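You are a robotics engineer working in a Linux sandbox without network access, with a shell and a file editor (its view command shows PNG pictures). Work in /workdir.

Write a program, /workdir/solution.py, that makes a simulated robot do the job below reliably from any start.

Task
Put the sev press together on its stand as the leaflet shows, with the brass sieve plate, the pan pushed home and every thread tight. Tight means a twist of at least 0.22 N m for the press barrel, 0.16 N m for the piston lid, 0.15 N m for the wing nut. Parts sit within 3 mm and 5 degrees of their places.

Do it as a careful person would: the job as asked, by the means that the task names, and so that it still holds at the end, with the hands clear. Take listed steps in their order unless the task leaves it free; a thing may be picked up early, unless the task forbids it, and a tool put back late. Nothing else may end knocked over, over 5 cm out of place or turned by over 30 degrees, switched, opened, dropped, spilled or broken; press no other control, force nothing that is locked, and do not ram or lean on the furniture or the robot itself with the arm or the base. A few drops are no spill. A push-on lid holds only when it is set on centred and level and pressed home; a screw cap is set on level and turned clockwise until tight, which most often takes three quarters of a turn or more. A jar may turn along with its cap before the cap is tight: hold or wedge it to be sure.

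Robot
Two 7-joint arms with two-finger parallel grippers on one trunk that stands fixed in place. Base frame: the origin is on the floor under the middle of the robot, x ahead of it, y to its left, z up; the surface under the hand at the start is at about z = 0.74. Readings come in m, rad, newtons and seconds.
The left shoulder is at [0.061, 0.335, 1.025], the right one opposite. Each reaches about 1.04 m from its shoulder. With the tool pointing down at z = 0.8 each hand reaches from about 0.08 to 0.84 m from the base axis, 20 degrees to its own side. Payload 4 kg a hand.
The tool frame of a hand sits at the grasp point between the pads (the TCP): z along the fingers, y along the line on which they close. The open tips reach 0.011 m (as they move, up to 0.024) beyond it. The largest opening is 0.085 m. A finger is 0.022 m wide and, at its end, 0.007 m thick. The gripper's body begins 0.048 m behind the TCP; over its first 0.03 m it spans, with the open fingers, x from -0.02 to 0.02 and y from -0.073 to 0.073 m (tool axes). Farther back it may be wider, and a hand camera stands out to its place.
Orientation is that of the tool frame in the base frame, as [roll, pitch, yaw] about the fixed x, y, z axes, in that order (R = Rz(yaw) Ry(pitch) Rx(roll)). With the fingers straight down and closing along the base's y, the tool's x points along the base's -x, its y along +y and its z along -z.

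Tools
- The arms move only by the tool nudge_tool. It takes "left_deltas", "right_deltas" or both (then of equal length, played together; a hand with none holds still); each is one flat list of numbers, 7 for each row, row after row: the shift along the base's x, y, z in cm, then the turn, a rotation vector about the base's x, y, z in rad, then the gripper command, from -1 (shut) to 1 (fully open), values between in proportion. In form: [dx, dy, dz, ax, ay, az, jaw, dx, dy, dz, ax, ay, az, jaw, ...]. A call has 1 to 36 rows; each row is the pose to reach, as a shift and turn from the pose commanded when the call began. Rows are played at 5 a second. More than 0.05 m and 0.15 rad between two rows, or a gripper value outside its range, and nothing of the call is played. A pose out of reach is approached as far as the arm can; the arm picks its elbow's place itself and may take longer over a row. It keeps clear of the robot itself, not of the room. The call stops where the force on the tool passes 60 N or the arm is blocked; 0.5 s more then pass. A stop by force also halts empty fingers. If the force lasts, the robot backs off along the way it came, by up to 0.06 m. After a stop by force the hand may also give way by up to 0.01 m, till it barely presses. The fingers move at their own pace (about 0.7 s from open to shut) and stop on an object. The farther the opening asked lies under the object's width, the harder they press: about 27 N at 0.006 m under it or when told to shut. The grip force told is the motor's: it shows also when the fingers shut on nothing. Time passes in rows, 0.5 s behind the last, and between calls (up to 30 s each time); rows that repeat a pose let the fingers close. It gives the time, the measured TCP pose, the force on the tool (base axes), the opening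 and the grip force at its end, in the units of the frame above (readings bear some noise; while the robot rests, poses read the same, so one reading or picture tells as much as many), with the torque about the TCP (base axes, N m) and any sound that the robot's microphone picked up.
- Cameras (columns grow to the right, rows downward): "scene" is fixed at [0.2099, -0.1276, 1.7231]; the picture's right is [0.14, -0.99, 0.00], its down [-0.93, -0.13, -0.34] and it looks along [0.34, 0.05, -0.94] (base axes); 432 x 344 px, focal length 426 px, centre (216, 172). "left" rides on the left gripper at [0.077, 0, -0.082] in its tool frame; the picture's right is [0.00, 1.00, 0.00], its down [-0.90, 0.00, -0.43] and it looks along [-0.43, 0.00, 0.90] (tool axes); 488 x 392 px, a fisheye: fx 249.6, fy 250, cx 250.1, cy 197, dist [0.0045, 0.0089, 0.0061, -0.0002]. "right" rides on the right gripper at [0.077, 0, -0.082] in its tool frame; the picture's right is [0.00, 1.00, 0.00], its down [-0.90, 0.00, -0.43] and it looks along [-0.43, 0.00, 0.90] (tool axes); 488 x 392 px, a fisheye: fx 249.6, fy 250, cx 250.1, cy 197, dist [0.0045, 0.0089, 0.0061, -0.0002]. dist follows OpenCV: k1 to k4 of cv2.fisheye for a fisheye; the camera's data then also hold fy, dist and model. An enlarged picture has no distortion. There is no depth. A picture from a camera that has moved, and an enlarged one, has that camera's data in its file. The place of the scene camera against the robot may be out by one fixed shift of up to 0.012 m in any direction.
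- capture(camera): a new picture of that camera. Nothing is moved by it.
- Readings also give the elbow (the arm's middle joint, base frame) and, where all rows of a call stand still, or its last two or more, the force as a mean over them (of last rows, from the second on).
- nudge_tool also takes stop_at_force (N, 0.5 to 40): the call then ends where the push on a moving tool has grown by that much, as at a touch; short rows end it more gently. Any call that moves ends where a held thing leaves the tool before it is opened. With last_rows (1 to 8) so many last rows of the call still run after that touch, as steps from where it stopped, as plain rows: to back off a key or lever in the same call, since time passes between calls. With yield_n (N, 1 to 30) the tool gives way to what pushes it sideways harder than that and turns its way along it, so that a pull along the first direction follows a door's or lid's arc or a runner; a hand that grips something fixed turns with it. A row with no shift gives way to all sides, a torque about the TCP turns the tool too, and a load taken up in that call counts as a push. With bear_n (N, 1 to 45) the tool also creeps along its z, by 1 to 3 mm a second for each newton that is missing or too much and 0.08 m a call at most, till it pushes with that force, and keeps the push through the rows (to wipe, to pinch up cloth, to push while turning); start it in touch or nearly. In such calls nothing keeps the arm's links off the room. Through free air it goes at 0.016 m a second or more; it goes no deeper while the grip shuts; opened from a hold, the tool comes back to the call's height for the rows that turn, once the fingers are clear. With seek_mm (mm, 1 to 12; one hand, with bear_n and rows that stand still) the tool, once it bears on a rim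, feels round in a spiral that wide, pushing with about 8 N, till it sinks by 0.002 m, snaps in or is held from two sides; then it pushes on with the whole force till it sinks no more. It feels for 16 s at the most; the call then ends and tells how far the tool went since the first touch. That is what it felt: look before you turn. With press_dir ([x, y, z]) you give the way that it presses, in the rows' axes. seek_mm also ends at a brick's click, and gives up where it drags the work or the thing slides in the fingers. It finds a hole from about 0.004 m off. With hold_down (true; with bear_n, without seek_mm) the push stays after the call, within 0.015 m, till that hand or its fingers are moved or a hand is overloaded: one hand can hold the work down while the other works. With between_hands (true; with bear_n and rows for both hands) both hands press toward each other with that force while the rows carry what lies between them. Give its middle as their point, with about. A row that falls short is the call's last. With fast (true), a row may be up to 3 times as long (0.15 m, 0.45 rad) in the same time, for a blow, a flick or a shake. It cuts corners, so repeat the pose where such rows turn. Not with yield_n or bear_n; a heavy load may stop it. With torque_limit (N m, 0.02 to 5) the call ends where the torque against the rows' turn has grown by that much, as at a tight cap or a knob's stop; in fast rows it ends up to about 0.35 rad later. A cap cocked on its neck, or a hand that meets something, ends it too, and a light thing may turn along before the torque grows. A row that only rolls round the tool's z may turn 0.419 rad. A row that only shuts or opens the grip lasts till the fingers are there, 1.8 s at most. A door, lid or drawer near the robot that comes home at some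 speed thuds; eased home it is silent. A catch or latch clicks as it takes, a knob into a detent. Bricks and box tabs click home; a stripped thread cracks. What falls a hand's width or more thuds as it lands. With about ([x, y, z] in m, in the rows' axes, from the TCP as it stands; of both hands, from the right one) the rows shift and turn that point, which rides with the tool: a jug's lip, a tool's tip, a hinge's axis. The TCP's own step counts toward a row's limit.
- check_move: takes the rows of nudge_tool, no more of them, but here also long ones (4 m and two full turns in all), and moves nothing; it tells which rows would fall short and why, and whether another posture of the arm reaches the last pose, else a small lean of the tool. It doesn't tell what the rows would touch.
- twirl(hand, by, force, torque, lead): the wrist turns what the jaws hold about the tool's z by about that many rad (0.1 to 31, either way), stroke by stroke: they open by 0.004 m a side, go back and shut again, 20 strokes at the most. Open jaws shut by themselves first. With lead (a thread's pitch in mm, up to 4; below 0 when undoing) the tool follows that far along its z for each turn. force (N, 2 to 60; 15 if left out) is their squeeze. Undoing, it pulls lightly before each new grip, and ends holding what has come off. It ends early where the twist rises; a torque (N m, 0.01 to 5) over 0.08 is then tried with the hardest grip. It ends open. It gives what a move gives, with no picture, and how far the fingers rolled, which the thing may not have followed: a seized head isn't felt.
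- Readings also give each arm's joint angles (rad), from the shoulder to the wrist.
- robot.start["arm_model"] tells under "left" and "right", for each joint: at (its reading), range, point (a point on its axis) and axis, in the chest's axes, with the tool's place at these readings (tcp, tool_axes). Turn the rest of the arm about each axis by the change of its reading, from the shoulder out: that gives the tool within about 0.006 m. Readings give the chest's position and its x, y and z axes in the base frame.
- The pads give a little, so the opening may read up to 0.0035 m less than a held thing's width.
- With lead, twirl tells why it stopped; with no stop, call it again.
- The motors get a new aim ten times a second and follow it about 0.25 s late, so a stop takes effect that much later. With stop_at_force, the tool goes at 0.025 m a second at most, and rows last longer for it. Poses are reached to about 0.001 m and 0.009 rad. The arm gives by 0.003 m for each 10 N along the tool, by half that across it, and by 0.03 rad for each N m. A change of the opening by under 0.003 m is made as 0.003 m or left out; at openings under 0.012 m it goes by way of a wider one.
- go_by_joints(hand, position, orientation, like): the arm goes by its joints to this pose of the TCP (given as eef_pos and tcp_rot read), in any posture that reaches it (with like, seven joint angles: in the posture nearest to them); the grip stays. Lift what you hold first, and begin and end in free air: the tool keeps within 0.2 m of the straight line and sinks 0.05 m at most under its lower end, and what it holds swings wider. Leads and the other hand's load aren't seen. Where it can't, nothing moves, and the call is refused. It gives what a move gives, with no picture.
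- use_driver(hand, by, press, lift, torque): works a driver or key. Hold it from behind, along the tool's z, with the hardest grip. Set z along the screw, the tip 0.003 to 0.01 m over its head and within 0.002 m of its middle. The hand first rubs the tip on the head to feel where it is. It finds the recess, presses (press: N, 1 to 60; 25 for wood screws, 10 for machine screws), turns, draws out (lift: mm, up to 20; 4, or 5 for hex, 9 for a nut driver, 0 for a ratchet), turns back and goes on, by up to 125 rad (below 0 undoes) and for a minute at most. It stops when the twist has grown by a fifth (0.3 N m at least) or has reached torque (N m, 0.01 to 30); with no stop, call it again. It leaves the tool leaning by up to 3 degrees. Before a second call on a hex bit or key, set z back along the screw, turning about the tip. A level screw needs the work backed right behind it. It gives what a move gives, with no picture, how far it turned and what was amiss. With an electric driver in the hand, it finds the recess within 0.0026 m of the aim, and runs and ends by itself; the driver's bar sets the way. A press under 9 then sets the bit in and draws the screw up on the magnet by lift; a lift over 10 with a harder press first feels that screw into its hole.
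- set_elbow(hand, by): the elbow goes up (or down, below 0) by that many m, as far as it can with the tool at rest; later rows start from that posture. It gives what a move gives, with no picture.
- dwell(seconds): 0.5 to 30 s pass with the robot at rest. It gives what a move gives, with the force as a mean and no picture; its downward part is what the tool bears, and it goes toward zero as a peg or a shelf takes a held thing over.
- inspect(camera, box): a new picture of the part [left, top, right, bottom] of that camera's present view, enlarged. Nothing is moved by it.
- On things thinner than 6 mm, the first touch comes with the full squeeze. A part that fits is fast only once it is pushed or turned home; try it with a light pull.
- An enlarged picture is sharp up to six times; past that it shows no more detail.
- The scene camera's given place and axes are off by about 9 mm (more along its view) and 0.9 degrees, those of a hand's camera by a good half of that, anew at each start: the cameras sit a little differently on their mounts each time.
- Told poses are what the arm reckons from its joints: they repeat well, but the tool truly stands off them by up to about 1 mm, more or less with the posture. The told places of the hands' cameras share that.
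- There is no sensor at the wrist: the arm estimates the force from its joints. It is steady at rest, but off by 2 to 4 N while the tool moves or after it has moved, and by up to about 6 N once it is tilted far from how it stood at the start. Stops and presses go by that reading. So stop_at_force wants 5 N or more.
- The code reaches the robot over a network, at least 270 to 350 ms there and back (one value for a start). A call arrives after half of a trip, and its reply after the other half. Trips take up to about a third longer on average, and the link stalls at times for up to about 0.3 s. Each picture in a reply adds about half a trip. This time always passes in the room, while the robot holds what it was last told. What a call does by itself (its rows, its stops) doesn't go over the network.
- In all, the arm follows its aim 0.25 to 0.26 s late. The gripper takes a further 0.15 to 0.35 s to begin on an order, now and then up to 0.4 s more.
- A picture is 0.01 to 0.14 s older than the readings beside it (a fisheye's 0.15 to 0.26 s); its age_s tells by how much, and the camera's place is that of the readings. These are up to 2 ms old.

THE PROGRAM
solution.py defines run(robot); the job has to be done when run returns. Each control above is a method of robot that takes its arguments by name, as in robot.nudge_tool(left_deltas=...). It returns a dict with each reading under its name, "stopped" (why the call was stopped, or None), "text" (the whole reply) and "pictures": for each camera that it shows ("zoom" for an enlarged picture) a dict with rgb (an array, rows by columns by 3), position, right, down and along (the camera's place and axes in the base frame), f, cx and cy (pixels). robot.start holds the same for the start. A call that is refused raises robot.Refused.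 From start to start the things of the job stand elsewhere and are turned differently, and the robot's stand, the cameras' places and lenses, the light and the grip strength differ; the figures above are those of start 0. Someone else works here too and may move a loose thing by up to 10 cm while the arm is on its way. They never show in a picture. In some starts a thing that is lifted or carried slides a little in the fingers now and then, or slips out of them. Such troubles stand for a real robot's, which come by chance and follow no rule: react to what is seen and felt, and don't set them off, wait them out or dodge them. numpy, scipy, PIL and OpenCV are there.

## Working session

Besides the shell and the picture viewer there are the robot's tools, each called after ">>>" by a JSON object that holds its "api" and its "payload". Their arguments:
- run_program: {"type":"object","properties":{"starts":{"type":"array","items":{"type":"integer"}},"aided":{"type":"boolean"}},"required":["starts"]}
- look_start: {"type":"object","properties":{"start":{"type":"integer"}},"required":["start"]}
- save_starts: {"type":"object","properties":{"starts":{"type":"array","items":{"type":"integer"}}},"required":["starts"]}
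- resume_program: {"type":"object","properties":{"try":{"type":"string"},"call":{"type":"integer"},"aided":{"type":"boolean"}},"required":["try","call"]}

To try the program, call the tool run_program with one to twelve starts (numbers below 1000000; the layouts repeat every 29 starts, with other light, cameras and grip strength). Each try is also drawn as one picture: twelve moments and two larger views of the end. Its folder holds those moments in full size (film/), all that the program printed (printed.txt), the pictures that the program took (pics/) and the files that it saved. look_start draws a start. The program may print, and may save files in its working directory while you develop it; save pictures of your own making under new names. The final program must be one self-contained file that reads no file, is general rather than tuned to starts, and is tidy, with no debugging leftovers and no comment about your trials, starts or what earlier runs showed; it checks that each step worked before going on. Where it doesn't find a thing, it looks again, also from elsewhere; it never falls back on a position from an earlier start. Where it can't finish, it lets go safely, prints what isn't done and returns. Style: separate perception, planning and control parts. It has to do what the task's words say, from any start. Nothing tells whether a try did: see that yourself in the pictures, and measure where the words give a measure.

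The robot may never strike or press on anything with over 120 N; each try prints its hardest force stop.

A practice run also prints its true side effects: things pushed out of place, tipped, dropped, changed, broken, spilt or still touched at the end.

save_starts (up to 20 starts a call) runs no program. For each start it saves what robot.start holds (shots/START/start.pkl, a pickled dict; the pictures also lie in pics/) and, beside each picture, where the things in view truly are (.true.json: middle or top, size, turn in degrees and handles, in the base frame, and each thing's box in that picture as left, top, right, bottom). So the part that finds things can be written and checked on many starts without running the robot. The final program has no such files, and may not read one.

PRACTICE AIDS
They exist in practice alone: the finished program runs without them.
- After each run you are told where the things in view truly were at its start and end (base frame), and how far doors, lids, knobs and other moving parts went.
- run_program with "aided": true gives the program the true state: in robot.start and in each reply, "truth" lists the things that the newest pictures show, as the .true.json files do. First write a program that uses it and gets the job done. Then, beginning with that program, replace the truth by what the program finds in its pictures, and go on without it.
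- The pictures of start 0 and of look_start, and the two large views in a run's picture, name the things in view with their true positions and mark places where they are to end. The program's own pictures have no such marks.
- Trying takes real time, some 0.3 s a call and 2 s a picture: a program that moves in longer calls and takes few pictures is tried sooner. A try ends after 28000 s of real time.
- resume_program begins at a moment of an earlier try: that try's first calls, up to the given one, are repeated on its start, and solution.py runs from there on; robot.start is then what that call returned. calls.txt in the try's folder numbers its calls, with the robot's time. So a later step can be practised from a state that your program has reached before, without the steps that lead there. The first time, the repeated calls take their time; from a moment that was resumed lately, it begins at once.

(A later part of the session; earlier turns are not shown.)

```bash
cd /workdir && cat src/d_arm.py src/e_bench.py; cat t19.py t5.py
```

```text
# ======================================================================================
# Control
# ======================================================================================

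class Trouble(Exception):
    """A step did not work out."""


class Arm:
    """One arm with its gripper and its camera."""

    def __init__(self, robot, side):
        self.robot, self.side = robot, side
        self.reply = robot.start
        self.kinematics = Kinematics(robot.start["arm_model"][side], robot.start["chest position"])
        self.camera = Camera()
        self.overview = View(robot.start["pictures"][side], self.camera)
        self.jaw = WIDEST
        self.held = None
        self.in_hand = None
        self.grasp = None
        place = np.array([0.42, 0.38 * self.kinematics.outward, 1.06])
        self.rest = shift(*place) @ turn(Z * np.pi) @ DOWN

    def call(self, control, **arguments):
        try:
            return getattr(self.robot, control)(**arguments)
        except self.robot.Refused as refusal:
            raise Trouble(f"{control} was refused: {refusal}") from None

    def reading(self, name):
        return np.array(self.reply[f"{self.side}_{name}"])

    @property
    def pose(self):
        return pose_of(Rotation.from_euler("xyz", self.reading("tcp_rot")).as_matrix(), self.reading("eef_pos"))

    @property
    def opening(self):
        return float(self.reading("opening"))

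    @property
    def twist(self):
        """The torque against a clockwise turn of the tool."""
        return float(-self.reading("ft_torque") @ self.pose[:3, 2])

    @property
    def load(self):
        """The hand and what it holds, as bodies in the tool frame. From a rough pinch a thing may
        swing down until it hangs."""
        bodies = [(hand_shape(self.opening), np.eye(4))]
        if self.held:
            bodies.append((self.held.shape, self.in_hand))
        if self.held and self.grasp.rough:
            pinch = (tip_reach(self.opening) - 0.01) * Z
            x, _, z = apply(self.in_hand, self.held.shape.centre) - pinch
            bodies.append((self.held.shape, turn(-Y * np.arctan2(x, max(z, 0.01)), pinch) @ self.in_hand))
        return bodies

    @property
    def gripping(self):
        """Whether something keeps the fingers from closing as far as they were told to."""
        return self.opening > self.jaw + 0.0015

    def send(self, path, **options):
        """Plays up to 36 poses as one call and returns why it stopped early, if it did."""
        start = self.pose
        jaw = float(np.clip(2 * self.jaw / WIDEST - 1, -1, 1))
        rows = [[*(100 * (pose[:3, 3] - start[:3, 3])), *rotvec_between(start, pose), jaw] for pose in path]
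        self.reply = self.call("nudge_tool", **{f"{self.side}_deltas": np.ravel(rows).tolist()}, **options)
        return self.reply["stopped"]

    def is_at(self, goal):
        return (np.linalg.norm(goal[:3, 3] - self.pose[:3, 3]) < 0.008
                and np.linalg.norm(rotvec_between(goal, self.pose)) < 0.04)

    def follow(self, path, **options):
        """Moves along a path through free air."""
        while len(path):
            turns = [np.linalg.norm(rotvec_between(self.pose, pose)) for pose in path[:36]]
            count = max(1, int(np.argmax(np.append(turns, np.pi) > 1.9)))
            stopped = self.send(path[:count], **options)
            if stopped:
                raise Trouble(f"the {self.side} arm was stopped: {stopped}")
            goal, path = path[count - 1], path[count:]
            if not self.is_at(goal):
                self.send(straight(self.pose, goal, 0.005)[:36], stop_at_force=15)
            if not self.is_at(goal):
                dbg('short', goal[:3, 3], self.pose[:3, 3], rotvec_between(goal, self.pose), self.reading('joint angles'), self.reading('contact_force'), self.reply['text'][-200:])
                if np.linalg.norm(self.reading("contact_force")) < 10:
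                    self.kinematics.barred.append(self.kinematics.wrist(goal))
                raise Trouble(f"the {self.side} arm fell short")
            self.raise_elbow()

    def slide(self, goal, step=0.01):
        self.follow(straight(self.pose, goal, step))

    def feel(self, goal, force=8.0, step=0.002):
        """Moves straight to a pose, slowly; tells whether a touch ended the move."""
        path = straight(self.pose, goal, step)
        stopped = any(self.send(path[k:k + 36], stop_at_force=force) for k in range(0, len(path), 36))
        return stopped or np.linalg.norm(goal[:3, 3] - self.pose[:3, 3]) > 0.003

    def resting_twist(self):
        self.reply = self.call("dwell", seconds=1.0)
        return self.twist

    def seek(self):
        """Feels round in a spiral until what the hand holds sinks into its seat."""
        self.send([self.pose] * 2, bear_n=9, seek_mm=4, press_dir=[0, 0, -1])

    def spin(self, start, angle, step=0.14, pitch=0.0, **options):
        """Turns the tool about the axis of a pose, following a thread; gives the pose that it has
        come to on that axis, and whether the turn was stopped."""
        def turned(by):
            return start @ shift(z=pitch * by / (2 * np.pi)) @ turn(Z * by)

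        count = int(abs(angle) / step) + 1
        for angles in np.array_split(np.linspace(0, angle, count + 1)[1:], int(abs(angle) / 1.7) + 1):
            if self.send([turned(by) for by in angles], **options):
                return turned(angles[-1] + heading((inverse(turned(angles[-1])) @ self.pose)[:, 0])), True
        return turned(angle), False

    def tighten(self, tool, torque, idle):
        """Turns on in small steps until the twist has risen over the idle one by the torque; gives
        the pose come to and whether it has."""
        twists = [0.0] * 3
        while self.kinematics.roll(tool) < 2.6 and np.mean(twists[-3:]) < torque:
            if len(twists) > 12 and np.mean(twists[-5:]) < torque / 4:
                break
            tool = self.spin(tool, 0.06)[0]
            twists.append(self.twist - idle)
        dbg('tighten', np.round(twists[3:], 2).tolist(), idle)
        return tool, np.mean(twists[-3:]) >= torque

    def twirl(self, angle, torque, pitch):
        """Screws what lies between the fingers; gives the angle turned and whether it is tight."""
        self.reply = self.call("twirl", hand=self.side, by=angle, force=20, torque=torque, lead=np.sign(angle) * pitch)
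        self.jaw = self.opening
        reason = self.reply["stopped"] or ""
        slipped_at = re.search(r"too hard.* ([\d.]+) N m", reason)
        tight = "torque asked for" in reason or bool(slipped_at) and float(slipped_at[1]) > 0.8 * torque
        return abs(self.reply["fingers rolled"]), tight

    def raise_elbow(self):
        top = self.kinematics.posture(self.pose)[0]
        if np.linalg.norm(top - self.reading("elbow")) > 0.05:
            self.reply = self.call("set_elbow", hand=self.side, by=0.3)

    def unwind(self, pose):
        """Goes to a pose in free air by the joints, into the posture that the plans count on."""
        angles = Rotation.from_matrix(pose[:3, :3]).as_euler("xyz")
        self.reply = self.call("go_by_joints", hand=self.side, position=pose[:3, 3].tolist(),
                               orientation=angles.tolist(), like=self.kinematics.joints(pose))

    def set_jaw(self, opening):
        self.jaw = float(np.clip(opening, 0, WIDEST))
        self.send([self.pose])

    def grip(self, width):
        """Shuts on a thing; tells whether it has the width that it should."""
        self.set_jaw(width - 0.0065)
        return self.gripping and abs(self.opening - width) < 0.003

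    def picture(self, point=None, radius=0.0):
        """A view from the hand's camera: all of it, or enlarged on a ball round a point."""
        if point is None:
            picture = self.call("capture", camera=self.side)["pictures"][self.side]
        else:
            point = apply(self.overview.tool @ inverse(self.pose), point)
            size = self.overview.size
            half = np.clip(radius * self.overview.pixels_per_metre(point), size[0] / 12, size[1] / 2 - 1)
            middle = np.clip(self.overview.project(point), half, size - half)
            window = np.round(np.concatenate([middle - half, middle + half])).astype(int).tolist()
            picture = self.call("inspect", camera=self.side, box=window)["pictures"]["zoom"]
        if not self.camera.count:
            self.camera.balance(picture["rgb"])
        self.camera.compare(picture, self.pose)
        return View(picture, self.camera, self.opening)


UNSEEN = (Shape([box((330, 950), (-620, 520), (0, 85), PAPER)], 30.0), shift(z=TABLE))
CALIBRATION_VIEWS = ((0.24, 0.6, -2.2), (0.3, 0.1, -1.1), (0.23, 0.55, 0.0), (0.21, 0.1, 1.1),
                     (0.24, 0.6, 2.2), (0.32, 0.7, 1.5))


class Bench:
    """The things on the table as they were last seen, and the arms that go round and look at them."""

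    def __init__(self, robot):
        self.arms = [Arm(robot, side) for side in ("left", "right")]
        self.things = {thing.name: thing for thing in press_things()}
        self.stand = self.things["stand"]
        self.boards = [self.things["large board"], self.things["small board"]]
        self.active = self.arms[0]
        self.overviews = []
        self.seen = {}
        self.edge = None

    @property
    def area(self):
        return (self.edge, -0.6), (0.92, 0.48)

    def bodies(self, *without):
        without += tuple(arm.held for arm in self.arms)
        return [thing.body for thing in self.things.values() if thing.pose is not None and thing not in without]

    def room(self, *without):
        floors = [thing for thing in self.things.values() if thing.fitted or thing in (self.stand, *self.boards)]
        return Surroundings(self.arms, [thing.body for thing in floors if thing not in without],
                            self.bodies(*without, *floors), self.edge)

    def obstacles(self, arm):
        hands = [(hand_shape(WIDEST), other.rest) for other in self.arms if other is not arm]
        unseen = [UNSEEN] if any(thing.pose is None for thing in self.things.values()) else []
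        return self.bodies() + hands + unseen

    def way_to(self, arm, goal, margins=(0.02, 0.007)):
        """A clear path to a pose, direct or by way of the arm's rest, with the best margin; or None."""
        for margin, stops in itertools.product(margins, ([goal], [arm.rest, goal])):
            legs = []
            for start, end in itertools.pairwise([arm.pose, *stops]):
                if all(leg is not None for leg in legs):
                    legs.append(route(arm.kinematics, start, end, arm.load, self.obstacles(arm), margin))
            if legs[-1] is not None:
                return np.concatenate(legs)
        return None

    def go(self, arm, goal, opening=None, path=None):
        """Brings a hand to a pose by a clear way, the other hand to its rest first. Down among the
        things it goes gently, as one of them may have been moved."""
        if arm is not self.active:
            self.go(self.active, self.active.rest)
            self.active = arm
        if opening is not None and opening != arm.jaw:
            sweep = [(hand_shape(width), arm.pose) for width in np.linspace(arm.opening, opening, 4)]
            if clearance(sweep, self.obstacles(arm)) < 0.005:
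                self.go(arm, arm.rest)
            arm.set_jaw(opening)
        if np.allclose(goal, arm.pose, atol=0.001):
            return
        if path is None:
            path = self.way_to(arm, goal)
        if path is None:
            raise Trouble(f"there is no clear way for the {arm.side} arm")
        high = [k for k, pose in enumerate(path) if clearance(carried(arm.load, pose), [], floor=TABLE + 0.07) > 0]
        swift = max(high, default=-1) + 1
        arm.follow(path[:swift])
        arm.follow(path[swift:], stop_at_force=15)

    def look(self, point, radius, views=(), arms=None, distance=0.23, slant=0.5, roll=None, at=None):
        """An enlarged view of a point, from another side than the given views, unhidden if it can be."""
        options = []
        for arm in arms or self.arms:
            eyes = [view.eye for view in views]
            for cost, pose in viewpoints(arm.kinematics, arm.pose, point, distance, slant, eyes):
                cost += 0.5 * (arm is not self.active)
                if roll is not None:
                    cost += 2 * abs(arm.kinematics.roll(pose) - roll * arm.kinematics.outward)
                options.append((cost, arm, pose))
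        clear = []
        for cost, arm, pose in sorted(options, key=lambda option: option[0]):
            if len(clear) < 12 and clearance(arm.kinematics.limb(arm.load, pose), self.obstacles(arm)) > 0.022:
                hidden = hidden_share(apply(pose, MOUNT[:3, 3]), point, radius / 3, self.bodies(at)) if at else 0
                clear.append((cost + 2 * hidden, arm, pose))
        for margin, (_, arm, pose) in itertools.product((0.02, 0.007), sorted(clear, key=lambda option: option[0])):
            path = self.way_to(arm, pose, [margin])
            if path is not None:
                self.go(arm, pose, path=path)
                return arm.picture(point, radius)
        raise Trouble("there is no place to look from")

    def survey(self):
        """Takes pictures of the whole table from above."""
        self.overviews = []
        for arm in sorted(self.arms, key=lambda arm: arm is not self.active):
            outward = arm.kinematics.outward
            for x, y in ((0.56, 0.315 * outward - 0.045), (0.53, 0.02 * outward)):
                self.go(arm, shift(x, y, TABLE + 0.3) @ turn(-Z * outward * np.pi / 2) @ DOWN)
                self.overviews.append(arm.picture())

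    def calibrate(self, arm, middle):
        """Finds how the camera sits on the hand, from views of the stand and of the finger pads."""
        views = [self.look(middle, 0.105, arms=[arm], distance=distance, slant=slant, roll=roll)
                 for distance, slant, roll in CALIBRATION_VIEWS]
        pads = []
        for opening, radius in ((0.06, 0.05), (0.02, 0.035)):
            arm.set_jaw(opening)
            view = arm.picture(apply(arm.pose, 0.005 * Z), radius)
            view.blockers = []
            pads.append((view, Shape(pad_prisms(arm.opening), 1.5), view.tool))
        arm.set_jaw(WIDEST)
        return fit_camera(self.stand, views, middle, arm.camera, pads)

    def take_stock(self):
        """Calibrates the cameras and finds everything on the table."""
        for arm in self.arms:
            arm.unwind(arm.rest)
        leaflet = self.things["leaflet"]
        for _ in range(3):
            self.survey()
            self.edge = front_edge(self.overviews)
            leaflet.pose = find_leaflet(leaflet.shape, self.overviews)[1]
            guesses = sightings(self.stand, self.overviews, self.area)
            fits = [self.calibrate(arm, apply(guess, self.stand.shape.centre))
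                    for guess in guesses[:1] for arm in self.arms[::-1]]
            if fits and min(score for score, _ in fits) >= self.stand.match:
                break
        else:
            raise Trouble("the stand was not found")
        self.stand.pose = fits[-1][1]
        leaflet.pose = find_leaflet(leaflet.shape, self.overviews)[1]
        for board in self.boards:
            taken = [other.centre for other in self.boards if other.pose is not None]
            guesses = [apply(guess, board.shape.centre) for guess in sightings(board, self.overviews, self.area)]
            guesses = [guess for guess in guesses if all(np.linalg.norm(guess - centre) > 0.18 for centre in taken)]
            if not guesses:
                raise Trouble(f"the {board.name} was not found")
            pose = max((recognise(board, self.overviews, guess) for guess in guesses[:2]), key=lambda fit: fit[0])[1]
            board.pose = max(board.twins(pose), key=lambda twin: twin[0, 0])
        for thing in self.things.values():
            if thing.pose is None:
                self.find(thing)
        for board in self.boards:
            near = [view for thing, views in self.seen.items() for view in views
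                    if np.linalg.norm(thing.centre - board.centre) < 0.2]
            board.pose = polish(board, self.overviews + near, board.pose, self.bodies(board), (3, 2, 1.5))[1]
            board.pose[2, 3] = TABLE

    def is_under_ring(self, pose):
        return self.stand.pose is not None and np.linalg.norm((pose - self.stand.pose)[:2, 3]) < 0.035

    def examine(self, thing, middle, expected=None):
        """Looks at a place from two sides for a thing; gives (agreement, pose, views)."""
        others, views = self.bodies(thing), []
        for _ in range(2):
            views.append(self.look(middle, thing.shape.radius + 0.024, views, at=thing))
            score, pose = 0.0, None
            if expected is not None:
                score, pose = polish(thing, views, expected, others, (5, 3.5, 2.5, 1.5, 1.2))
            on_press = pose is not None and self.is_under_ring(pose)
            if not (on_press and (score > 0.8 * thing.match or middle[2] > TABLE + 0.06)):
                other = recognise(thing, views, middle, others)
                if pose is None or other[0] > score + 0.04 * (score > thing.match):
                    score, pose = other
            if score < 0.6 * thing.match:
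                break
            middle = apply(pose, thing.shape.centre)
        dbg('examine', thing.name, score, pose, expected, views=views, items=[(thing.shape, pose)] + others)
        return score, pose, views

    def confirm(self, thing):
        """Looks at a thing where it should be and notes its pose; tells whether it is there."""
        if thing.pose is None:
            return False
        score, pose, views = self.examine(thing, thing.centre, thing.pose)
        if score >= 0.8 * thing.match:
            self.accept(thing, pose, views)
        return score >= 0.8 * thing.match

    def locate(self, thing):
        """Makes sure of a thing's pose, searching the table if it is not where it was."""
        if not self.confirm(thing):
            print(f"Looking for the {thing.name}.")
            thing.pose, self.overviews = None, []
            self.find(thing)

    def find(self, thing):
        """Looks for a thing at the places where the overviews may show it, then in new overviews."""
        best = (0.0, None, None)
        for attempt in range(2):
            if attempt or not self.overviews:
                self.survey()
            taken = self.bodies(thing, self.stand, *self.boards)
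            guesses = [guess for guess in sightings(thing, self.overviews, self.area, self.bodies(thing, *self.boards))
                       if not overlaps((thing.shape, guess), taken)]
            for guess in guesses[:5]:
                best = max(best, self.examine(thing, apply(guess, thing.shape.centre)), key=lambda fit: fit[0])
                if best[0] >= thing.match:
                    break
            if best[0] >= 0.85 * thing.match:
                return self.accept(thing, *best[1:])
        raise Trouble(f"the {thing.name} was not found")

    def accept(self, thing, pose, views):
        if thing.name == "barrel":
            if abs(knurl_balance(pose, views)) < 0.7:
                views = views + [self.look(apply(pose, thing.shape.centre), 0.05, views, slant=0.9, at=thing)]
            if knurl_balance(pose, views) < 0:
                pose = pose @ turn(X * np.pi, thing.shape.centre)
        if not thing.lift:
            pose = turn(swing(pose[:3, 2], Z), apply(pose, thing.shape.centre)) @ pose
        thing.pose = settled(thing.shape, pose, [board.body for board in self.boards])
        self.seen[thing] = views

    def strays(self, view, near):
        """The loose things round one thing that a view does not show where they should be."""
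        strays = []
        for thing in self.things.values():
            if thing.lift and not thing.fitted and thing is not near and thing.pose is not None:
                others = self.bodies(thing)
                if np.linalg.norm(thing.centre - near.centre) < 0.2 and share_in_sight(thing.body, view, others) > 0.5:
                    score = agreement(*thing.body, [view], others, 1.5 * MM)
                    dbg('neighbour', thing.name, score / thing.match)
                    if score < 0.5 * thing.match:
                        strays.append(thing)
        return strays


from off import *
import re
d=sys.argv[1]; L=open(d+'/log.txt').read()
lean=lambda p,m:np.degrees(angle_between((p@m.grasp.tool)[:3,2],-Z))
for prev,name in zip(ORDER,ORDER[1:]):
  if len(sys.argv)>2 and name not in sys.argv[2:]: continue
  job=offline(d+'/'+re.search(rf'(\d+) == {prev} cpu',L)[1]+'.pkl'); th=job.things[name]; room=job.room(th)
  for rest,_ in th.rests[1:]:
    line=f'{name} {job.edge:.2f} tilt {np.degrees(angle_between(rest[:3,2],Z)):.0f}:'
    for yaw in (0,100,200):
        th.pose=shift(*room.best_spot,TABLE)@turn(Z*np.radians(yaw))@rest
        t0=time.time(); pl=Planner(th,room,job.seat_ways(th)); m,stops=pl.next_move()
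        if not m: line+=' NONE'
        while m and stops>0:
            line+=f' [{stops}{m.arm.side[0]} c{m.cost:.1f} {lean(m.source,m):.0f}>{lean(m.way[0],m):.0f} t{np.degrees(angle_between(m.way[-1][:3,2],Z)):.0f}]'
            stops-=1; m=pl.move(rested(th,m.way[-1]),stops)
        line+=f'({time.time()-t0:.0f}s)'
    print(line,flush=True)
from lib import *
class A:
    def __init__(s,st,side):
        s.side=side; s.kinematics=Kinematics(st['arm_model'][side],st['chest position']); s.rest=shift(.42,.38*s.kinematics.outward,1.06)@turn(Z*np.pi)@DOWN
T0=press_things()
for s in map(int,sys.argv[1:]):
    d,cams,sp=calibrated(s); T={t.name:t for t in T0}; res=pickle.load(open(f'data/found{s}.pkl','rb'))
    st=pickle.load(open(f'shots/{s}/start.pkl','rb')); arms=[A(st,k) for k in('left','right')]
    for k,t in T.items():
        t.pose=res.get(k); t.fitted=False
    T['stand'].pose=sp
    vs=[mk(x,cams) for x in d['views'] if x['tag']=='press barrel']
    if knurl_balance(T['barrel'].pose,vs)<0: T['barrel'].pose=T['barrel'].pose@turn(X*np.pi,T['barrel'].shape.centre)
    for k in('large board','small board'):
        tr=d['truth'][NAMES[k]]; T[k].pose=shift(*tr['centre'][:2],TABLE)@turn(Z*np.radians(tr['yaw']+90))
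    for k in PINCHES: T[k].pose=settled(T[k].shape,T[k].pose,[T[b].body for b in('large board','small board')])
    def room(*w):
        isf=lambda t:t.fitted or 'board' in t.name or t.name=='stand'
        return Surroundings(arms,[t.body for t in T.values() if isf(t) and t not in w],[t.body for t in T.values() if t not in w and not isf(t)],T['small board'].pose[0,3]-.385)
    stand=T['stand']; others=[t.body for t in T.values() if t is not stand]
    step=stand_shift(stand,arms,others,.012)*.88; line=f'{s} shift {(step*1e3).round()}'
    if step.any():
        k,p=drags(stand.pose,step); b=room(stand).best_stroke(k,.036,p); line+=f' drag {b is not None}'; stand.pose=shift(*step)@stand.pose
    line+=f" slack {max(a.kinematics.slack(shift(*stand.pose[:3,3]+HIGHEST_WORK*Z)@DOWN,True) for a in arms)*1e3:.0f}"
    line+=f" push {room(T['pan']).best_stroke(pushes(stand.pose@PAN_HOME),0) is not None}"
    for n in ['pan','cup','sieve plate','barrel','lid','crank','wing nut']:
        th=T[n]
        ways=pan_ways(th.shape,stand.pose,[t.body for t in T.values() if t not in(th,stand)]) if n=='pan' else ways_down(SEATS[n],T[SEATS[n].base].pose)
        line+=f' | {n.split()[-1]}:'
        for it in range(4):
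            t0=time.time(); pl=Planner(th,room(th),ways); m,stops=pl.next_move()
            if m is None:
                line+=f' NONE seat{int(bool(pl.seat_in_reach()))}'; m=pl.move(th.pose,ASIDE); stops=-1
                if m is None or not pl.seat_in_reach(): line+=' STUCK'; break
            lean=lambda p:np.degrees(np.arccos(-(p@m.grasp.tool)[2,2]))
            line+=f' [{stops}{m.arm.side[0]} c{m.cost:.1f} {lean(m.source):.0f}>{lean(m.way[0]):.0f} w{m.grasp.width*1e3:.0f}'+(f' {time.time()-t0:.0f}s' if time.time()-t0>3 else '')+']'
            if not stops: break
            th.pose=rested(th,m.way[-1])
            if stops<0:
                r=min(th.rests,key=lambda r:abs(r[0][2,2]-th.pose[2,2])+abs(r[0][2,1]-th.pose[2,1])*(th.folds==1))[0]; th.pose=shift(*th.centre[:2],TABLE)@r
        th.pose=stand.pose@PAN_HOME if n=='pan' else T[SEATS[n].base].pose@shift(z=SEATS[n].final*MM)@turn(Z*np.radians(SEATS[n].turns[0])); th.fitted=True
    print(line,flush=True)
```

```bash
cd /workdir && cat src/f_job.py
```

```text
# ======================================================================================
# The job
# ======================================================================================

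class Handling(Bench):
    """Taking things, carrying them and setting them down."""

    def pick(self, thing, move):
        """Takes a thing; gives False, with the hand still empty, if things round it have moved."""
        arm, grasp = move.arm, move.grasp
        self.go(arm, move.source @ grasp.tool @ shift(z=-APPROACH), move.opening)
        for stray in self.strays(arm.picture(), thing):
            before = stray.centre
            self.locate(stray)
            if np.linalg.norm(stray.centre - before) > 0.004:
                return False
        self.go(arm, move.source @ grasp.tool @ shift(z=-APPROACH))
        view, others = arm.picture(thing.centre, thing.shape.radius + 0.01), self.bodies(thing)
        source = refine(thing.shape, move.source, [view], (2.5, 1.5, 1.2), others, STILL)
        dbg('hover', thing.name, agreement(thing.shape, source, [view], others) / thing.match, source, move.source, views=[view], items=[(thing.shape, source)] + others)
        if agreement(thing.shape, source, [view], others) < 0.6 * thing.match:
            return False
        tool = source @ grasp.tool
        if grasp.grounded:
            tool = self.touch_floor(arm, tool, grasp.width)
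        elif arm.feel(tool):
            raise Trouble(f"the hand met something on its way to the {thing.name}")
        if grasp.rough:
            arm.set_jaw(0)
        if not (arm.gripping if grasp.rough else arm.grip(grasp.width)):
            raise Trouble(f"the fingers did not get hold of the {thing.name}")
        dbg('grip', arm.opening, grasp.width, arm.reading('contact_force'))
        off = apply(inverse(tool), arm.pose[:3, 3])
        arm.held, arm.grasp, arm.in_hand = thing, grasp, shift(-off[0], 0, -off[2]) @ inverse(tool) @ source
        self.overviews = []
        arm.slide(shift(z=0.03) @ arm.pose, 0.006)
        return True

    @staticmethod
    def touch_floor(arm, tool, width):
        """Levels the fingers and lowers them so that their tips will brush the floor as they shut."""
        tool = turn(swing(tool[:3, 1], tool[:3, 1] * [1, 1, 0]), apply(tool, tip_reach(width) * Z)) @ tool
        swing_out = tip_reach(width) - tip_reach(arm.opening)
        arm.slide(tool @ shift(z=-0.03))
        if arm.feel(tool @ shift(z=-0.001)) or arm.feel(tool @ shift(z=swing_out + 0.007), 5.0, 0.0007):
            arm.send([arm.pose @ shift(z=0.0006 - swing_out)])
        dbg('floor', apply(inverse(tool), arm.pose[:3, 3]))
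        if apply(inverse(tool), arm.pose[:3, 3])[2] < -0.002:
            raise Trouble("the fingertips landed on something")
        return tool

    def check_hold(self, arm, point=None, radius=0.0):
        """Looks how the thing sits in the fingers; gives the view, which takes in a ball round a
        point if one is given."""
        thing = arm.held
        if not arm.gripping:
            raise Trouble(f"the {thing.name} has slipped out")
        if point is None:
            point, radius = apply(arm.pose @ arm.in_hand, thing.shape.centre), thing.shape.radius + 0.015
        view = arm.picture(point, radius)
        score, pose = held_pose(thing.shape, view.tool @ arm.in_hand, view, self.bodies())
        dbg('in hand', thing.name, score / thing.match, pose, view.tool @ arm.in_hand, views=[view], items=[(thing.shape, pose)] + self.bodies())
        arm.in_hand = inverse(view.tool) @ pose
        return view

    def release(self, arm):
        thing, arm.held = arm.held, None
        thing.pose = arm.pose @ arm.in_hand
        arm.set_jaw(arm.opening + (0.008 if thing.name == "pan" else 0.016))
        self.back_off(arm, min(APPROACH, thing.shape.radius))

    @staticmethod
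    def back_off(arm, distance=APPROACH):
        arm.send(straight(arm.pose, arm.pose @ shift(z=-distance), 0.008))

    def set_down(self, arm, way):
        thing = arm.held
        above = way[0] @ inverse(arm.in_hand)
        lowest = min(shape.lowest(pose) for shape, pose in carried(arm.load[1:], above))
        self.go(arm, shift(z=max(TABLE + 0.02 - lowest, 0)) @ above)
        if not arm.grasp.rough:
            self.check_hold(arm)
        goal = shift(z=-0.0005) @ way[-1] @ inverse(arm.in_hand)
        for force in (5.0, 7.0):
            if arm.gripping and arm.pose[2, 3] > goal[2, 3] + 0.003:
                arm.feel(goal, force, 0.001)
        dbg('set down', (arm.pose @ arm.in_hand)[:3, 3] - way[-1][:3, 3], arm.reply['stopped'])
        self.release(arm)
        thing.pose = rested(thing, thing.pose)

    def make_room(self, thing, seat_blocked):
        """Puts aside the thing that cannot be taken, or else a loose part that is in the way."""
        focus = apply(self.stand.pose, 0.12 * X * (thing.name == "pan")) if seat_blocked else thing.centre
        loose = [part for part in self.things.values() if part.name in PINCHES and not part.fitted
                 and np.linalg.norm((part.centre - focus)[:2]) < 0.15 and not (seat_blocked and part is thing)]
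        for part in sorted(loose, key=lambda part: np.linalg.norm(part.centre - focus)):
            self.locate(part)
            move = Planner(part, self.room(part)).move(part.pose, ASIDE)
            if move:
                print(f"Putting the {part.name} aside.")
                if self.pick(part, move):
                    self.set_down(move.arm, move.way)
                    self.locate(part)
                return
        raise Trouble(f"the {thing.name} cannot be taken to its place")

    def fetch(self, thing, ways):
        """Ends with the located thing in a hand, held so that it can go along one of its ways."""
        for _ in range(7):
            planner = Planner(thing, self.room(thing), ways())
            move, stops = planner.next_move()
            dbg('plan', thing.name, stops, move)
            if move is None:
                self.make_room(thing, not planner.seat_in_reach())
            elif self.pick(thing, move):
                if not stops:
                    return move
                self.set_down(move.arm, move.way)
            self.locate(thing)
        raise Trouble(f"the {thing.name} could not be taken")

    def landing(self, part, pose):
        """Where a part that is lost at a pose most likely comes down: on its seat, or on the table."""
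        seat = SEATS.get(part.name)
        if seat and (self.things[seat.base].fitted or seat.base == "stand"):
            place = apply(self.things[seat.base].pose, seat.stop * MM * Z)
            if np.linalg.norm(pose[:2, 3] - place[:2]) < 0.02:
                return pose_of(laid_flat(part, pose)[:3, :3], place)
        return shift(z=TABLE + 0.005 - part.shape.lowest(pose)) @ pose

    def put_back(self, arm):
        """Sets what the hand still holds on a free spot."""
        arm.send(straight(arm.pose, shift(z=0.03) @ arm.pose, 0.005), stop_at_force=15)
        if arm.gripping:
            arm.held.pose = rested(arm.held, arm.pose @ arm.in_hand)
            way = Planner(arm.held, self.room(arm.held)).delivery(arm, arm.grasp, ASIDE)[1]
            if way is None:
                raise Trouble(f"there is no free spot for the {arm.held.name}")
            self.set_down(arm, way)

    def let_go(self):
        """After trouble: sets down what the hand holds, if need be right below, and takes the hand away."""
        arm = self.active
        if arm.held and arm.gripping:
            try:
                self.put_back(arm)
            except Trouble as trouble:
                print(f"Trouble: {trouble}.")
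            if not arm.held:
                return
        if arm.held and arm.gripping:
            arm.feel(shift(z=TABLE - arm.pose[2, 3]) @ arm.pose, 6.0)
        if arm.held:
            arm.held.pose, arm.held = self.landing(arm.held, arm.pose @ arm.in_hand), None
        if arm.gripping:
            arm.set_jaw(arm.opening + 0.012)
        self.back_off(arm)

    def stroke(self, strokes, opening, without=(), prices=0.0):
        """Brings the hand that suits best to the start of one of the strokes; gives both."""
        best = self.room(*without).best_stroke(strokes, opening, prices)
        if best is None:
            raise Trouble("no hand can get there")
        arm, stroke = best
        self.go(arm, stroke[0], opening)
        return arm, stroke


THREAD_PITCH = 0.002
TIGHTENING = 0.45
NUT_TIGHTENING = 0.55
ORDER = ("pan", "cup", "sieve plate", "barrel", "lid", "crank", "wing nut")


class Job(Handling):
    """The leaflet's steps. Each part is brought to its seat, made fast there and checked."""

    drawn = False

    def draw_stand_near(self):
        """Slides the stand a little toward the robot if its top is at the edge of the arms' reach;
        farther only if it is beyond."""
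        stand = self.stand
        self.review()
        for _ in range(4):
            step = stand_shift(stand, self.arms, self.bodies(stand, *self.fitted()), -0.001 if self.drawn else 0.012)
            if not step.any():
                return
            strokes, prices = drags(stand.pose, step)
            arm, (_, start, end) = self.stroke(strokes, 0.036, [stand, *self.fitted()], prices)
            if arm.feel(start) or not arm.grip(0.0177):
                raise Trouble("the fingers did not get hold of the stand")
            self.drawn = True
            arm.feel(shift(z=0.002) @ end, 35.0, 0.002)
            self.move_press(shift(*(arm.pose[:3, 3] - start[:3, 3]) * [1, 1, 0]))
            dbg('drag', step, arm.pose[:3, 3] - start[:3, 3], arm.reading('contact_force'), arm.reply['stopped'])
            arm.set_jaw(0.036)
            self.back_off(arm)
            self.review()

    def move_press(self, motion):
        """Notes that the stand has moved, with all that is fitted on it."""
        for thing in (self.stand, *self.fitted()):
            thing.pose = motion @ thing.pose

    def seat_of(self, part, fast):
        """The pose of a part that is set on its seat, or made fast there."""
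        if part.name == "pan":
            return self.stand.pose @ PAN_HOME @ shift(0 if fast else 0.01)
        seat = SEATS[part.name]
        return self.things[seat.base].pose @ shift(z=MM * (seat.final if fast else seat.stop))

    def misfit(self, part):
        """How the part lies to its final place: the offset, in that place's axes, and the tilt."""
        pose = inverse(self.seat_of(part, True)) @ part.pose
        return pose[:3, 3], angle_between(pose[:3, 2], Z)

    def is_set_on(self, part):
        if part.pose is None:
            return False
        (x, y, z), tilt = self.misfit(part)
        if part.name == "pan":
            return -0.004 < x < 0.03 and abs(y) < 0.004 and abs(z) < 0.005 and tilt < 0.08
        seat = SEATS[part.name]
        return np.hypot(x, y) < 0.004 and -0.004 < z < MM * (seat.stop - seat.final + 3) and tilt < 0.16

    def is_home(self, part):
        offset, tilt = self.misfit(part)
        dbg('misfit', part.name, offset, np.degrees(tilt))
        across, along = (0.0028, 0.004) if part.name == "pan" else (0.0035, 0.0025)
        return np.hypot(*offset[:2]) < across and abs(offset[2]) < along and tilt < 0.07

    def slide_pan_in(self, pan):
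        move = self.fetch(pan, lambda: pan_ways(pan.shape, self.stand.pose, self.bodies(pan, self.stand)))
        arm = move.arm
        self.go(arm, move.way[0] @ inverse(arm.in_hand))
        for aside in (0, 0.001, -0.001):
            view = self.check_hold(arm, apply(move.way[0], -0.03 * X), 0.1)
            offset = self.base_shift(self.stand, view, arm) + aside * self.stand.pose[:3, 1] + abs(aside) * Z
            passed = []
            for tool in shift(*offset) @ move.way @ inverse(arm.in_hand):
                if arm.feel(tool, 12.0):
                    break
                passed.append(tool)
            else:
                arm.feel(shift(z=-0.004) @ arm.pose, 5.0, 0.0007)
                return self.release(arm)
            dbg('seek', 'pan caught', len(passed), apply(inverse(tool), arm.pose[:3, 3]), arm.reading('contact_force') @ self.stand.pose[:3, :3])
            for tool in passed[::-1]:
                arm.feel(tool, 20.0, 0.004)
        raise Trouble("the pan catches on the stand")

    def push_pan_home(self, pan):
        arm, (above, start, home) = self.stroke(pushes(self.seat_of(pan, True)), 0.0, [pan])
        inward = unit(home[:3, 3] - start[:3, 3])
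        if arm.feel(start):
            raise Trouble("the fingers met something in front of the pan")
        touched = arm.feel(shift(*0.006 * inward) @ home, 8.0, 0.001)
        short = (home[:3, 3] - arm.pose[:3, 3]) @ inward
        dbg('push', touched, short)
        arm.slide(shift(*-0.008 * inward) @ arm.pose)
        arm.slide(above)
        pan.pose = self.seat_of(pan, True)
        if not touched or short > 0.003:
            raise Trouble("the pan did not come to its stop")

    def base_shift(self, base, view, arm):
        """How far a view from the hand shows the part below it off from where it was last seen."""
        others = self.bodies(base) + carried(arm.load[1:], view.tool)
        shape = Shape(spindle_prisms(), 1.0) if base.name == "lid" else base.shape
        pose = refine(shape, base.pose, [view], (2.5, 1.5, 1, 1), others, STILL)
        score = agreement(shape, pose, [view], others)
        dbg('base', base.name, score / base.match, share_in_sight((shape, pose), view, others), pose, base.pose, views=[view], items=[(shape, pose)] + others)
        if 0 < score < 0.25 * base.match and share_in_sight((shape, pose), view, others) > 0.3:
            raise Trouble(f"the {base.name} is not where it was")
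        return pose[:3, 3] - base.pose[:3, 3]

    def seat_ways(self, part):
        ways = ways_down(SEATS[part.name], self.things[SEATS[part.name].base].pose)
        if part.name == "crank" and Planner(part, self.room(part), along_lugs(ways, self.stand.pose)).seat_in_reach():
            return along_lugs(ways, self.stand.pose)
        return ways

    def beside(self, arm, above):
        """A clear place near the one above a seat, where the press does not stand behind the held part."""
        inward = heading(arm.kinematics.shoulder - above[:3, 3])
        tools = [shift(*(0.07 * level(inward + angle) + rise * Z)) @ above @ inverse(arm.in_hand)
                 for rise in (0.015, 0.05) for angle in (0, 0.8, -0.8)]
        return max(tools, key=lambda tool: (arm.kinematics.slack(tool) > 0,
                                            clearance(carried(arm.load, tool), self.obstacles(arm), 0.012)))

    def lower_onto_seat(self, part):
        base = self.things[SEATS[part.name].base]
        move = self.fetch(part, lambda: self.seat_ways(part))
        arm, (above, seated) = move.arm, move.way
        for spin in (0, 0, 0.04, -0.04):
            self.go(arm, self.beside(arm, above))
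            self.check_hold(arm)
            goal = above @ turn(Z * spin)
            if not part.folds:
                held = arm.pose @ arm.in_hand
                goal[:3, :3] = (turn(swing(held[:3, 2], goal[:3, 2])) @ held)[:3, :3]
            tool = goal @ inverse(arm.in_hand)
            if arm.kinematics.slack(tool) < -0.004:
                raise Trouble(f"the {part.name} has turned in the fingers")
            self.go(arm, tool)
            view = arm.picture(above[:3, 3], min(0.065, 2 * part.shape.radius))
            tool = shift(*self.base_shift(base, view, arm)) @ tool
            arm.slide(tool)
            if self.descend(arm, seated):
                return self.release(arm)
            arm.slide(tool, 0.005)
        raise Trouble(f"the {part.name} does not go onto its seat")

    @staticmethod
    def descend(arm, seated):
        """Lowers the held part until it touches; tells whether it has come down to its seat, and
        near where that was seen."""
        def height():
            return (arm.pose @ arm.in_hand)[2, 3] - seated[2, 3]

        start = arm.pose
        touched = arm.feel(shift(z=-height() - 0.014) @ start, 6.0, 0.001)
        dbg('descend', height(), arm.reading('contact_force'), arm.reply['stopped'])
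        if not touched:
            raise Trouble(f"the {arm.held.name} met nothing where its seat should be")
        if height() > 0.0022 and arm.gripping:
            arm.seek()
            dbg('seek', height(), (arm.pose - start)[:2, 3])
        if not arm.gripping:
            raise Trouble(f"the {arm.held.name} has slipped out")
        return height() <= 0.0022 and np.linalg.norm((arm.pose - start)[:2, 3]) < 0.003

    def press_plate(self, plate):
        """Presses the plate down with the fingertips, which also tells whether it lies flat."""
        plate.pose = self.seat_of(plate, True)
        top = plate.shape.high[2]
        arm, (_, down) = self.stroke(plunges(plate.pose, top, 0.0, 0.035, (0, 0.15, -0.15)), 0.0, [plate])
        arm.feel(down @ shift(z=0.006), 7.0, 0.001)
        depth = apply(inverse(down), arm.pose[:3, 3])[2]
        dbg('plate depth', depth)
        self.back_off(arm, 0.035)
        if depth > 0.004:
            plate.pose = None
        if not -0.0025 < depth < 0.004:
            raise Trouble("the sieve plate does not lie flat in the cup")

    def screw(self, part, height, width):
        """Screws the barrel or the lid down, gripping it at a height. The hand creeps up as it
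        works, so it is set back on that height for each turn."""
        arm, (_, down) = self.stroke(plunges(part.pose, height, width, 0.03), width + 0.018)
        travel = max(self.misfit(part)[0][2], 0.0)
        total, tight = 0.0, False
        while not tight and total < 10 * np.pi:
            roll = turn(Z * heading((inverse(down) @ arm.pose)[:, 0]))
            tool = down @ shift(z=min(travel, THREAD_PITCH * total / (2 * np.pi))) @ roll
            dbg('creep', apply(inverse(tool), arm.pose[:3, 3]), arm.opening)
            if arm.opening < width + 0.004:
                arm.set_jaw(width + 0.012)
            if arm.feel(tool) and arm.pose[2, 3] > tool[2, 3] + 0.004:
                raise Trouble(f"the hand met something on its way to the {part.name}")
            turned, tight = arm.twirl(2 * np.pi, TIGHTENING, THREAD_PITCH / MM)
            dbg('twirl', turned, tight, arm.reply['stopped'], arm.reply.get('strokes'))
            total += max(turned, 2.0)
        self.back_off(arm)
        part.pose = self.seat_of(part, True)
        if not tight:
            raise Trouble(f"the {part.name} does not get tight")

    def find_square(self, lid):
        top, views = apply(lid.pose, 0.063 * Z), []
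        for _ in range(3):
            views.append(self.look(top, 0.02, views, distance=0.16, at=lid))
        lid.pose = lid.pose @ turn(Z * square_turn(lid.pose, views))
        dbg('square', lid.pose, views=views, items=[lid.body])

    def wind_nut(self, nut):
        """Screws the nut down by half turns. The pads take its hub, with the wings between them."""
        width, wide = 0.0152, 0.05
        upright = shift(*self.things["lid"].pose[:2, 3], nut.pose[2, 3]) @ turn(Z * heading(nut.pose[:, 0]))
        arm, (_, tool) = self.stroke(plunges(upright, 0.005, width, 0.015)[::6], wide)
        if arm.feel(tool):
            raise Trouble("the hand met something on its way to the wing nut")
        idle, roll, tight = arm.resting_twist(), arm.kinematics.roll, False
        for _ in range(18):
            if roll(tool) > 1.0:
                tool = arm.spin(tool, -np.pi)[0]
            if not arm.grip(width):
                raise Trouble("the fingers did not get hold of the wing nut")
            tool, stopped = arm.spin(tool, 1.6 - roll(tool), 0.07, 0.001, torque_limit=0.35)
            dbg('wind', stopped, arm.twist, arm.opening)
            if stopped:
                tool, tight = arm.tighten(tool, NUT_TIGHTENING, idle)
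            arm.set_jaw(wide)
            if tight:
                break
        self.back_off(arm, 0.025)
        wings_lag = 0.4
        nut.pose = shift(*self.seat_of(nut, True)[:3, 3]) @ turn(Z * (heading(tool[:, 0]) + wings_lag))
        if not tight:
            raise Trouble("the wing nut does not get tight")

    def make_fast(self, part):
        if part.name == "pan":
            self.push_pan_home(part)
        elif part.name == "sieve plate":
            self.press_plate(part)
        elif part.name == "barrel":
            self.screw(part, 0.04, 0.05)
        elif part.name == "lid":
            self.screw(part, 0.0145, 0.0594)
        elif part.name == "wing nut":
            self.wind_nut(part)
        if part.name in ("pan", "barrel", "lid", "wing nut") and not self.confirm(part):
            raise Trouble(f"the {part.name} is not to be seen in its place")
        if part.name != "crank" and not self.is_home(part):
            raise Trouble(f"the {part.name} is not home")

    def install(self, part):
        if part.name in ("pan", "cup"):
            self.attempt(self.draw_stand_near, tries=2)
        by_touch = part.name == "sieve plate"
        if not (by_touch and self.is_set_on(part)):
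            try:
                self.locate(part)
            finally:
                if part.pose is None:
                    part.pose = self.seat_of(part, False)
        if not self.is_set_on(part):
            if part.name == "crank":
                self.find_square(self.things["lid"])
            if part.name == "pan":
                self.slide_pan_in(part)
            else:
                self.lower_onto_seat(part)
            dbg.save(self, part.name + ' on')
            if not by_touch and not (self.confirm(part) and self.is_set_on(part)):
                raise Trouble(f"the {part.name} does not sit on its seat")
        self.make_fast(part)
        part.pose = shift(*(self.seat_of(part, True) - part.pose)[:3, 3] / 2) @ part.pose
        part.fitted = True

    def set_upright(self, part, lean):
        """Takes the leaning press by its top (the barrel's rim, the stud or the nut on it) and
        brings it upright."""
        lid, crank, nut = (self.things[name] for name in ("lid", "crank", "wing nut"))
        height, width, bearer = (0.074, 0.01, nut if self.is_set_on(nut) else lid) if part is lid else (0.069, 0.05, self.stand)
        top = apply(part.pose, height * Z)
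        aside = shift(*(apply(lean, top) - top))
        place = shift(*top) @ turn(Z * heading(bearer.pose[:, 0]))
        strokes = [[aside @ above, aside @ down, down] for above, down in plunges(place, 0.0, width, 0.025)[::6]]
        arm, (_, leaning, upright) = self.stroke(strokes, width + 0.03, [part, *(part is lid) * (crank, nut)])
        if arm.feel(leaning):
            raise Trouble("the hand met something on its way to the top of the press")
        arm.set_jaw(width - 0.01)
        arm.feel(upright, 15.0, 0.001)
        arm.set_jaw(width + 0.03)
        self.back_off(arm, 0.025)

    def review(self):
        """Finds the stand again, and sees to it that the press stands upright in it."""
        before = self.stand.pose
        try:
            self.locate(self.stand)
            motion = self.stand.pose @ inverse(before)
        finally:
            self.stand.pose = before
        self.move_press(motion)
        barrel, lid = self.things["barrel"], self.things["lid"]
        if not barrel.fitted:
            return
        parts = [barrel, lid] if lid.fitted or self.is_set_on(lid) else [barrel]
        for _ in range(3):
            views = []
            for _ in range(2):
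                views.append(self.look(apply(barrel.pose, 0.057 * Z), 0.075, views, distance=0.27, slant=0.7, at=parts[-1]))
            score, lean = press_lean(self.stand.pose, [part.body for part in parts], views)
            dbg('lean', score, np.degrees(angle_between(lean[:3, 2], Z)), views=views, items=[(parts[-1].shape, lean @ parts[-1].pose)])
            if angle_between(lean[:3, 2], Z) < 0.025:
                return
            print("Setting the press upright.")
            self.set_upright(parts[-1], lean)
        raise Trouble("the press leans")

    def check_all(self):
        """Looks at the finished press; a part that is no longer home counts as not fitted."""
        self.review()
        for name in ("pan", "crank", "wing nut"):
            part = self.things[name]
            part.fitted = self.confirm(part) and self.is_home(part)

    def attempt(self, step, *arguments, tries):
        """Does a step, letting go and starting it again after trouble; tells whether it got done."""
        for count in range(tries):
            try:
                if count and step == self.install and self.things["cup"].fitted:
                    self.review()
                step(*arguments)
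                return True
            except Exception as trouble:
                print(f"Trouble: {trouble}.")
                dbg.fault(trouble)
                dbg.save(self, 'trouble')
            try:
                self.let_go()
            except Exception as trouble:
                print(f"Trouble while letting go: {trouble}.")
                dbg.fault(trouble)
        return False

    def fitted(self):
        return [self.things[name] for name in ORDER if self.things[name].fitted]

    def missing(self):
        return [self.things[name] for name in ORDER if not self.things[name].fitted]

    def assemble(self):
        """Tells whether all parts got fitted and passed the last check."""
        for _ in range(2):
            for part in self.missing():
                if not self.attempt(self.install, part, tries=14):
                    return False
                dbg.save(self, part.name)
            if self.attempt(self.check_all, tries=3) and not self.missing():
                return True
        return False

    def work(self):
        done = False
        if self.stand.pose is not None or self.attempt(self.take_stock, tries=2):
            dbg.save(self, 'stock')
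            done = self.assemble()
        self.attempt(lambda: self.go(self.active, self.active.rest), tries=1)
        names = [part.name for part in self.missing()] or ["the last check"]
        print("The press is assembled." if done else f"Not done: {', '.join(names)}.")


def run(robot):
    Job(robot).work()
```

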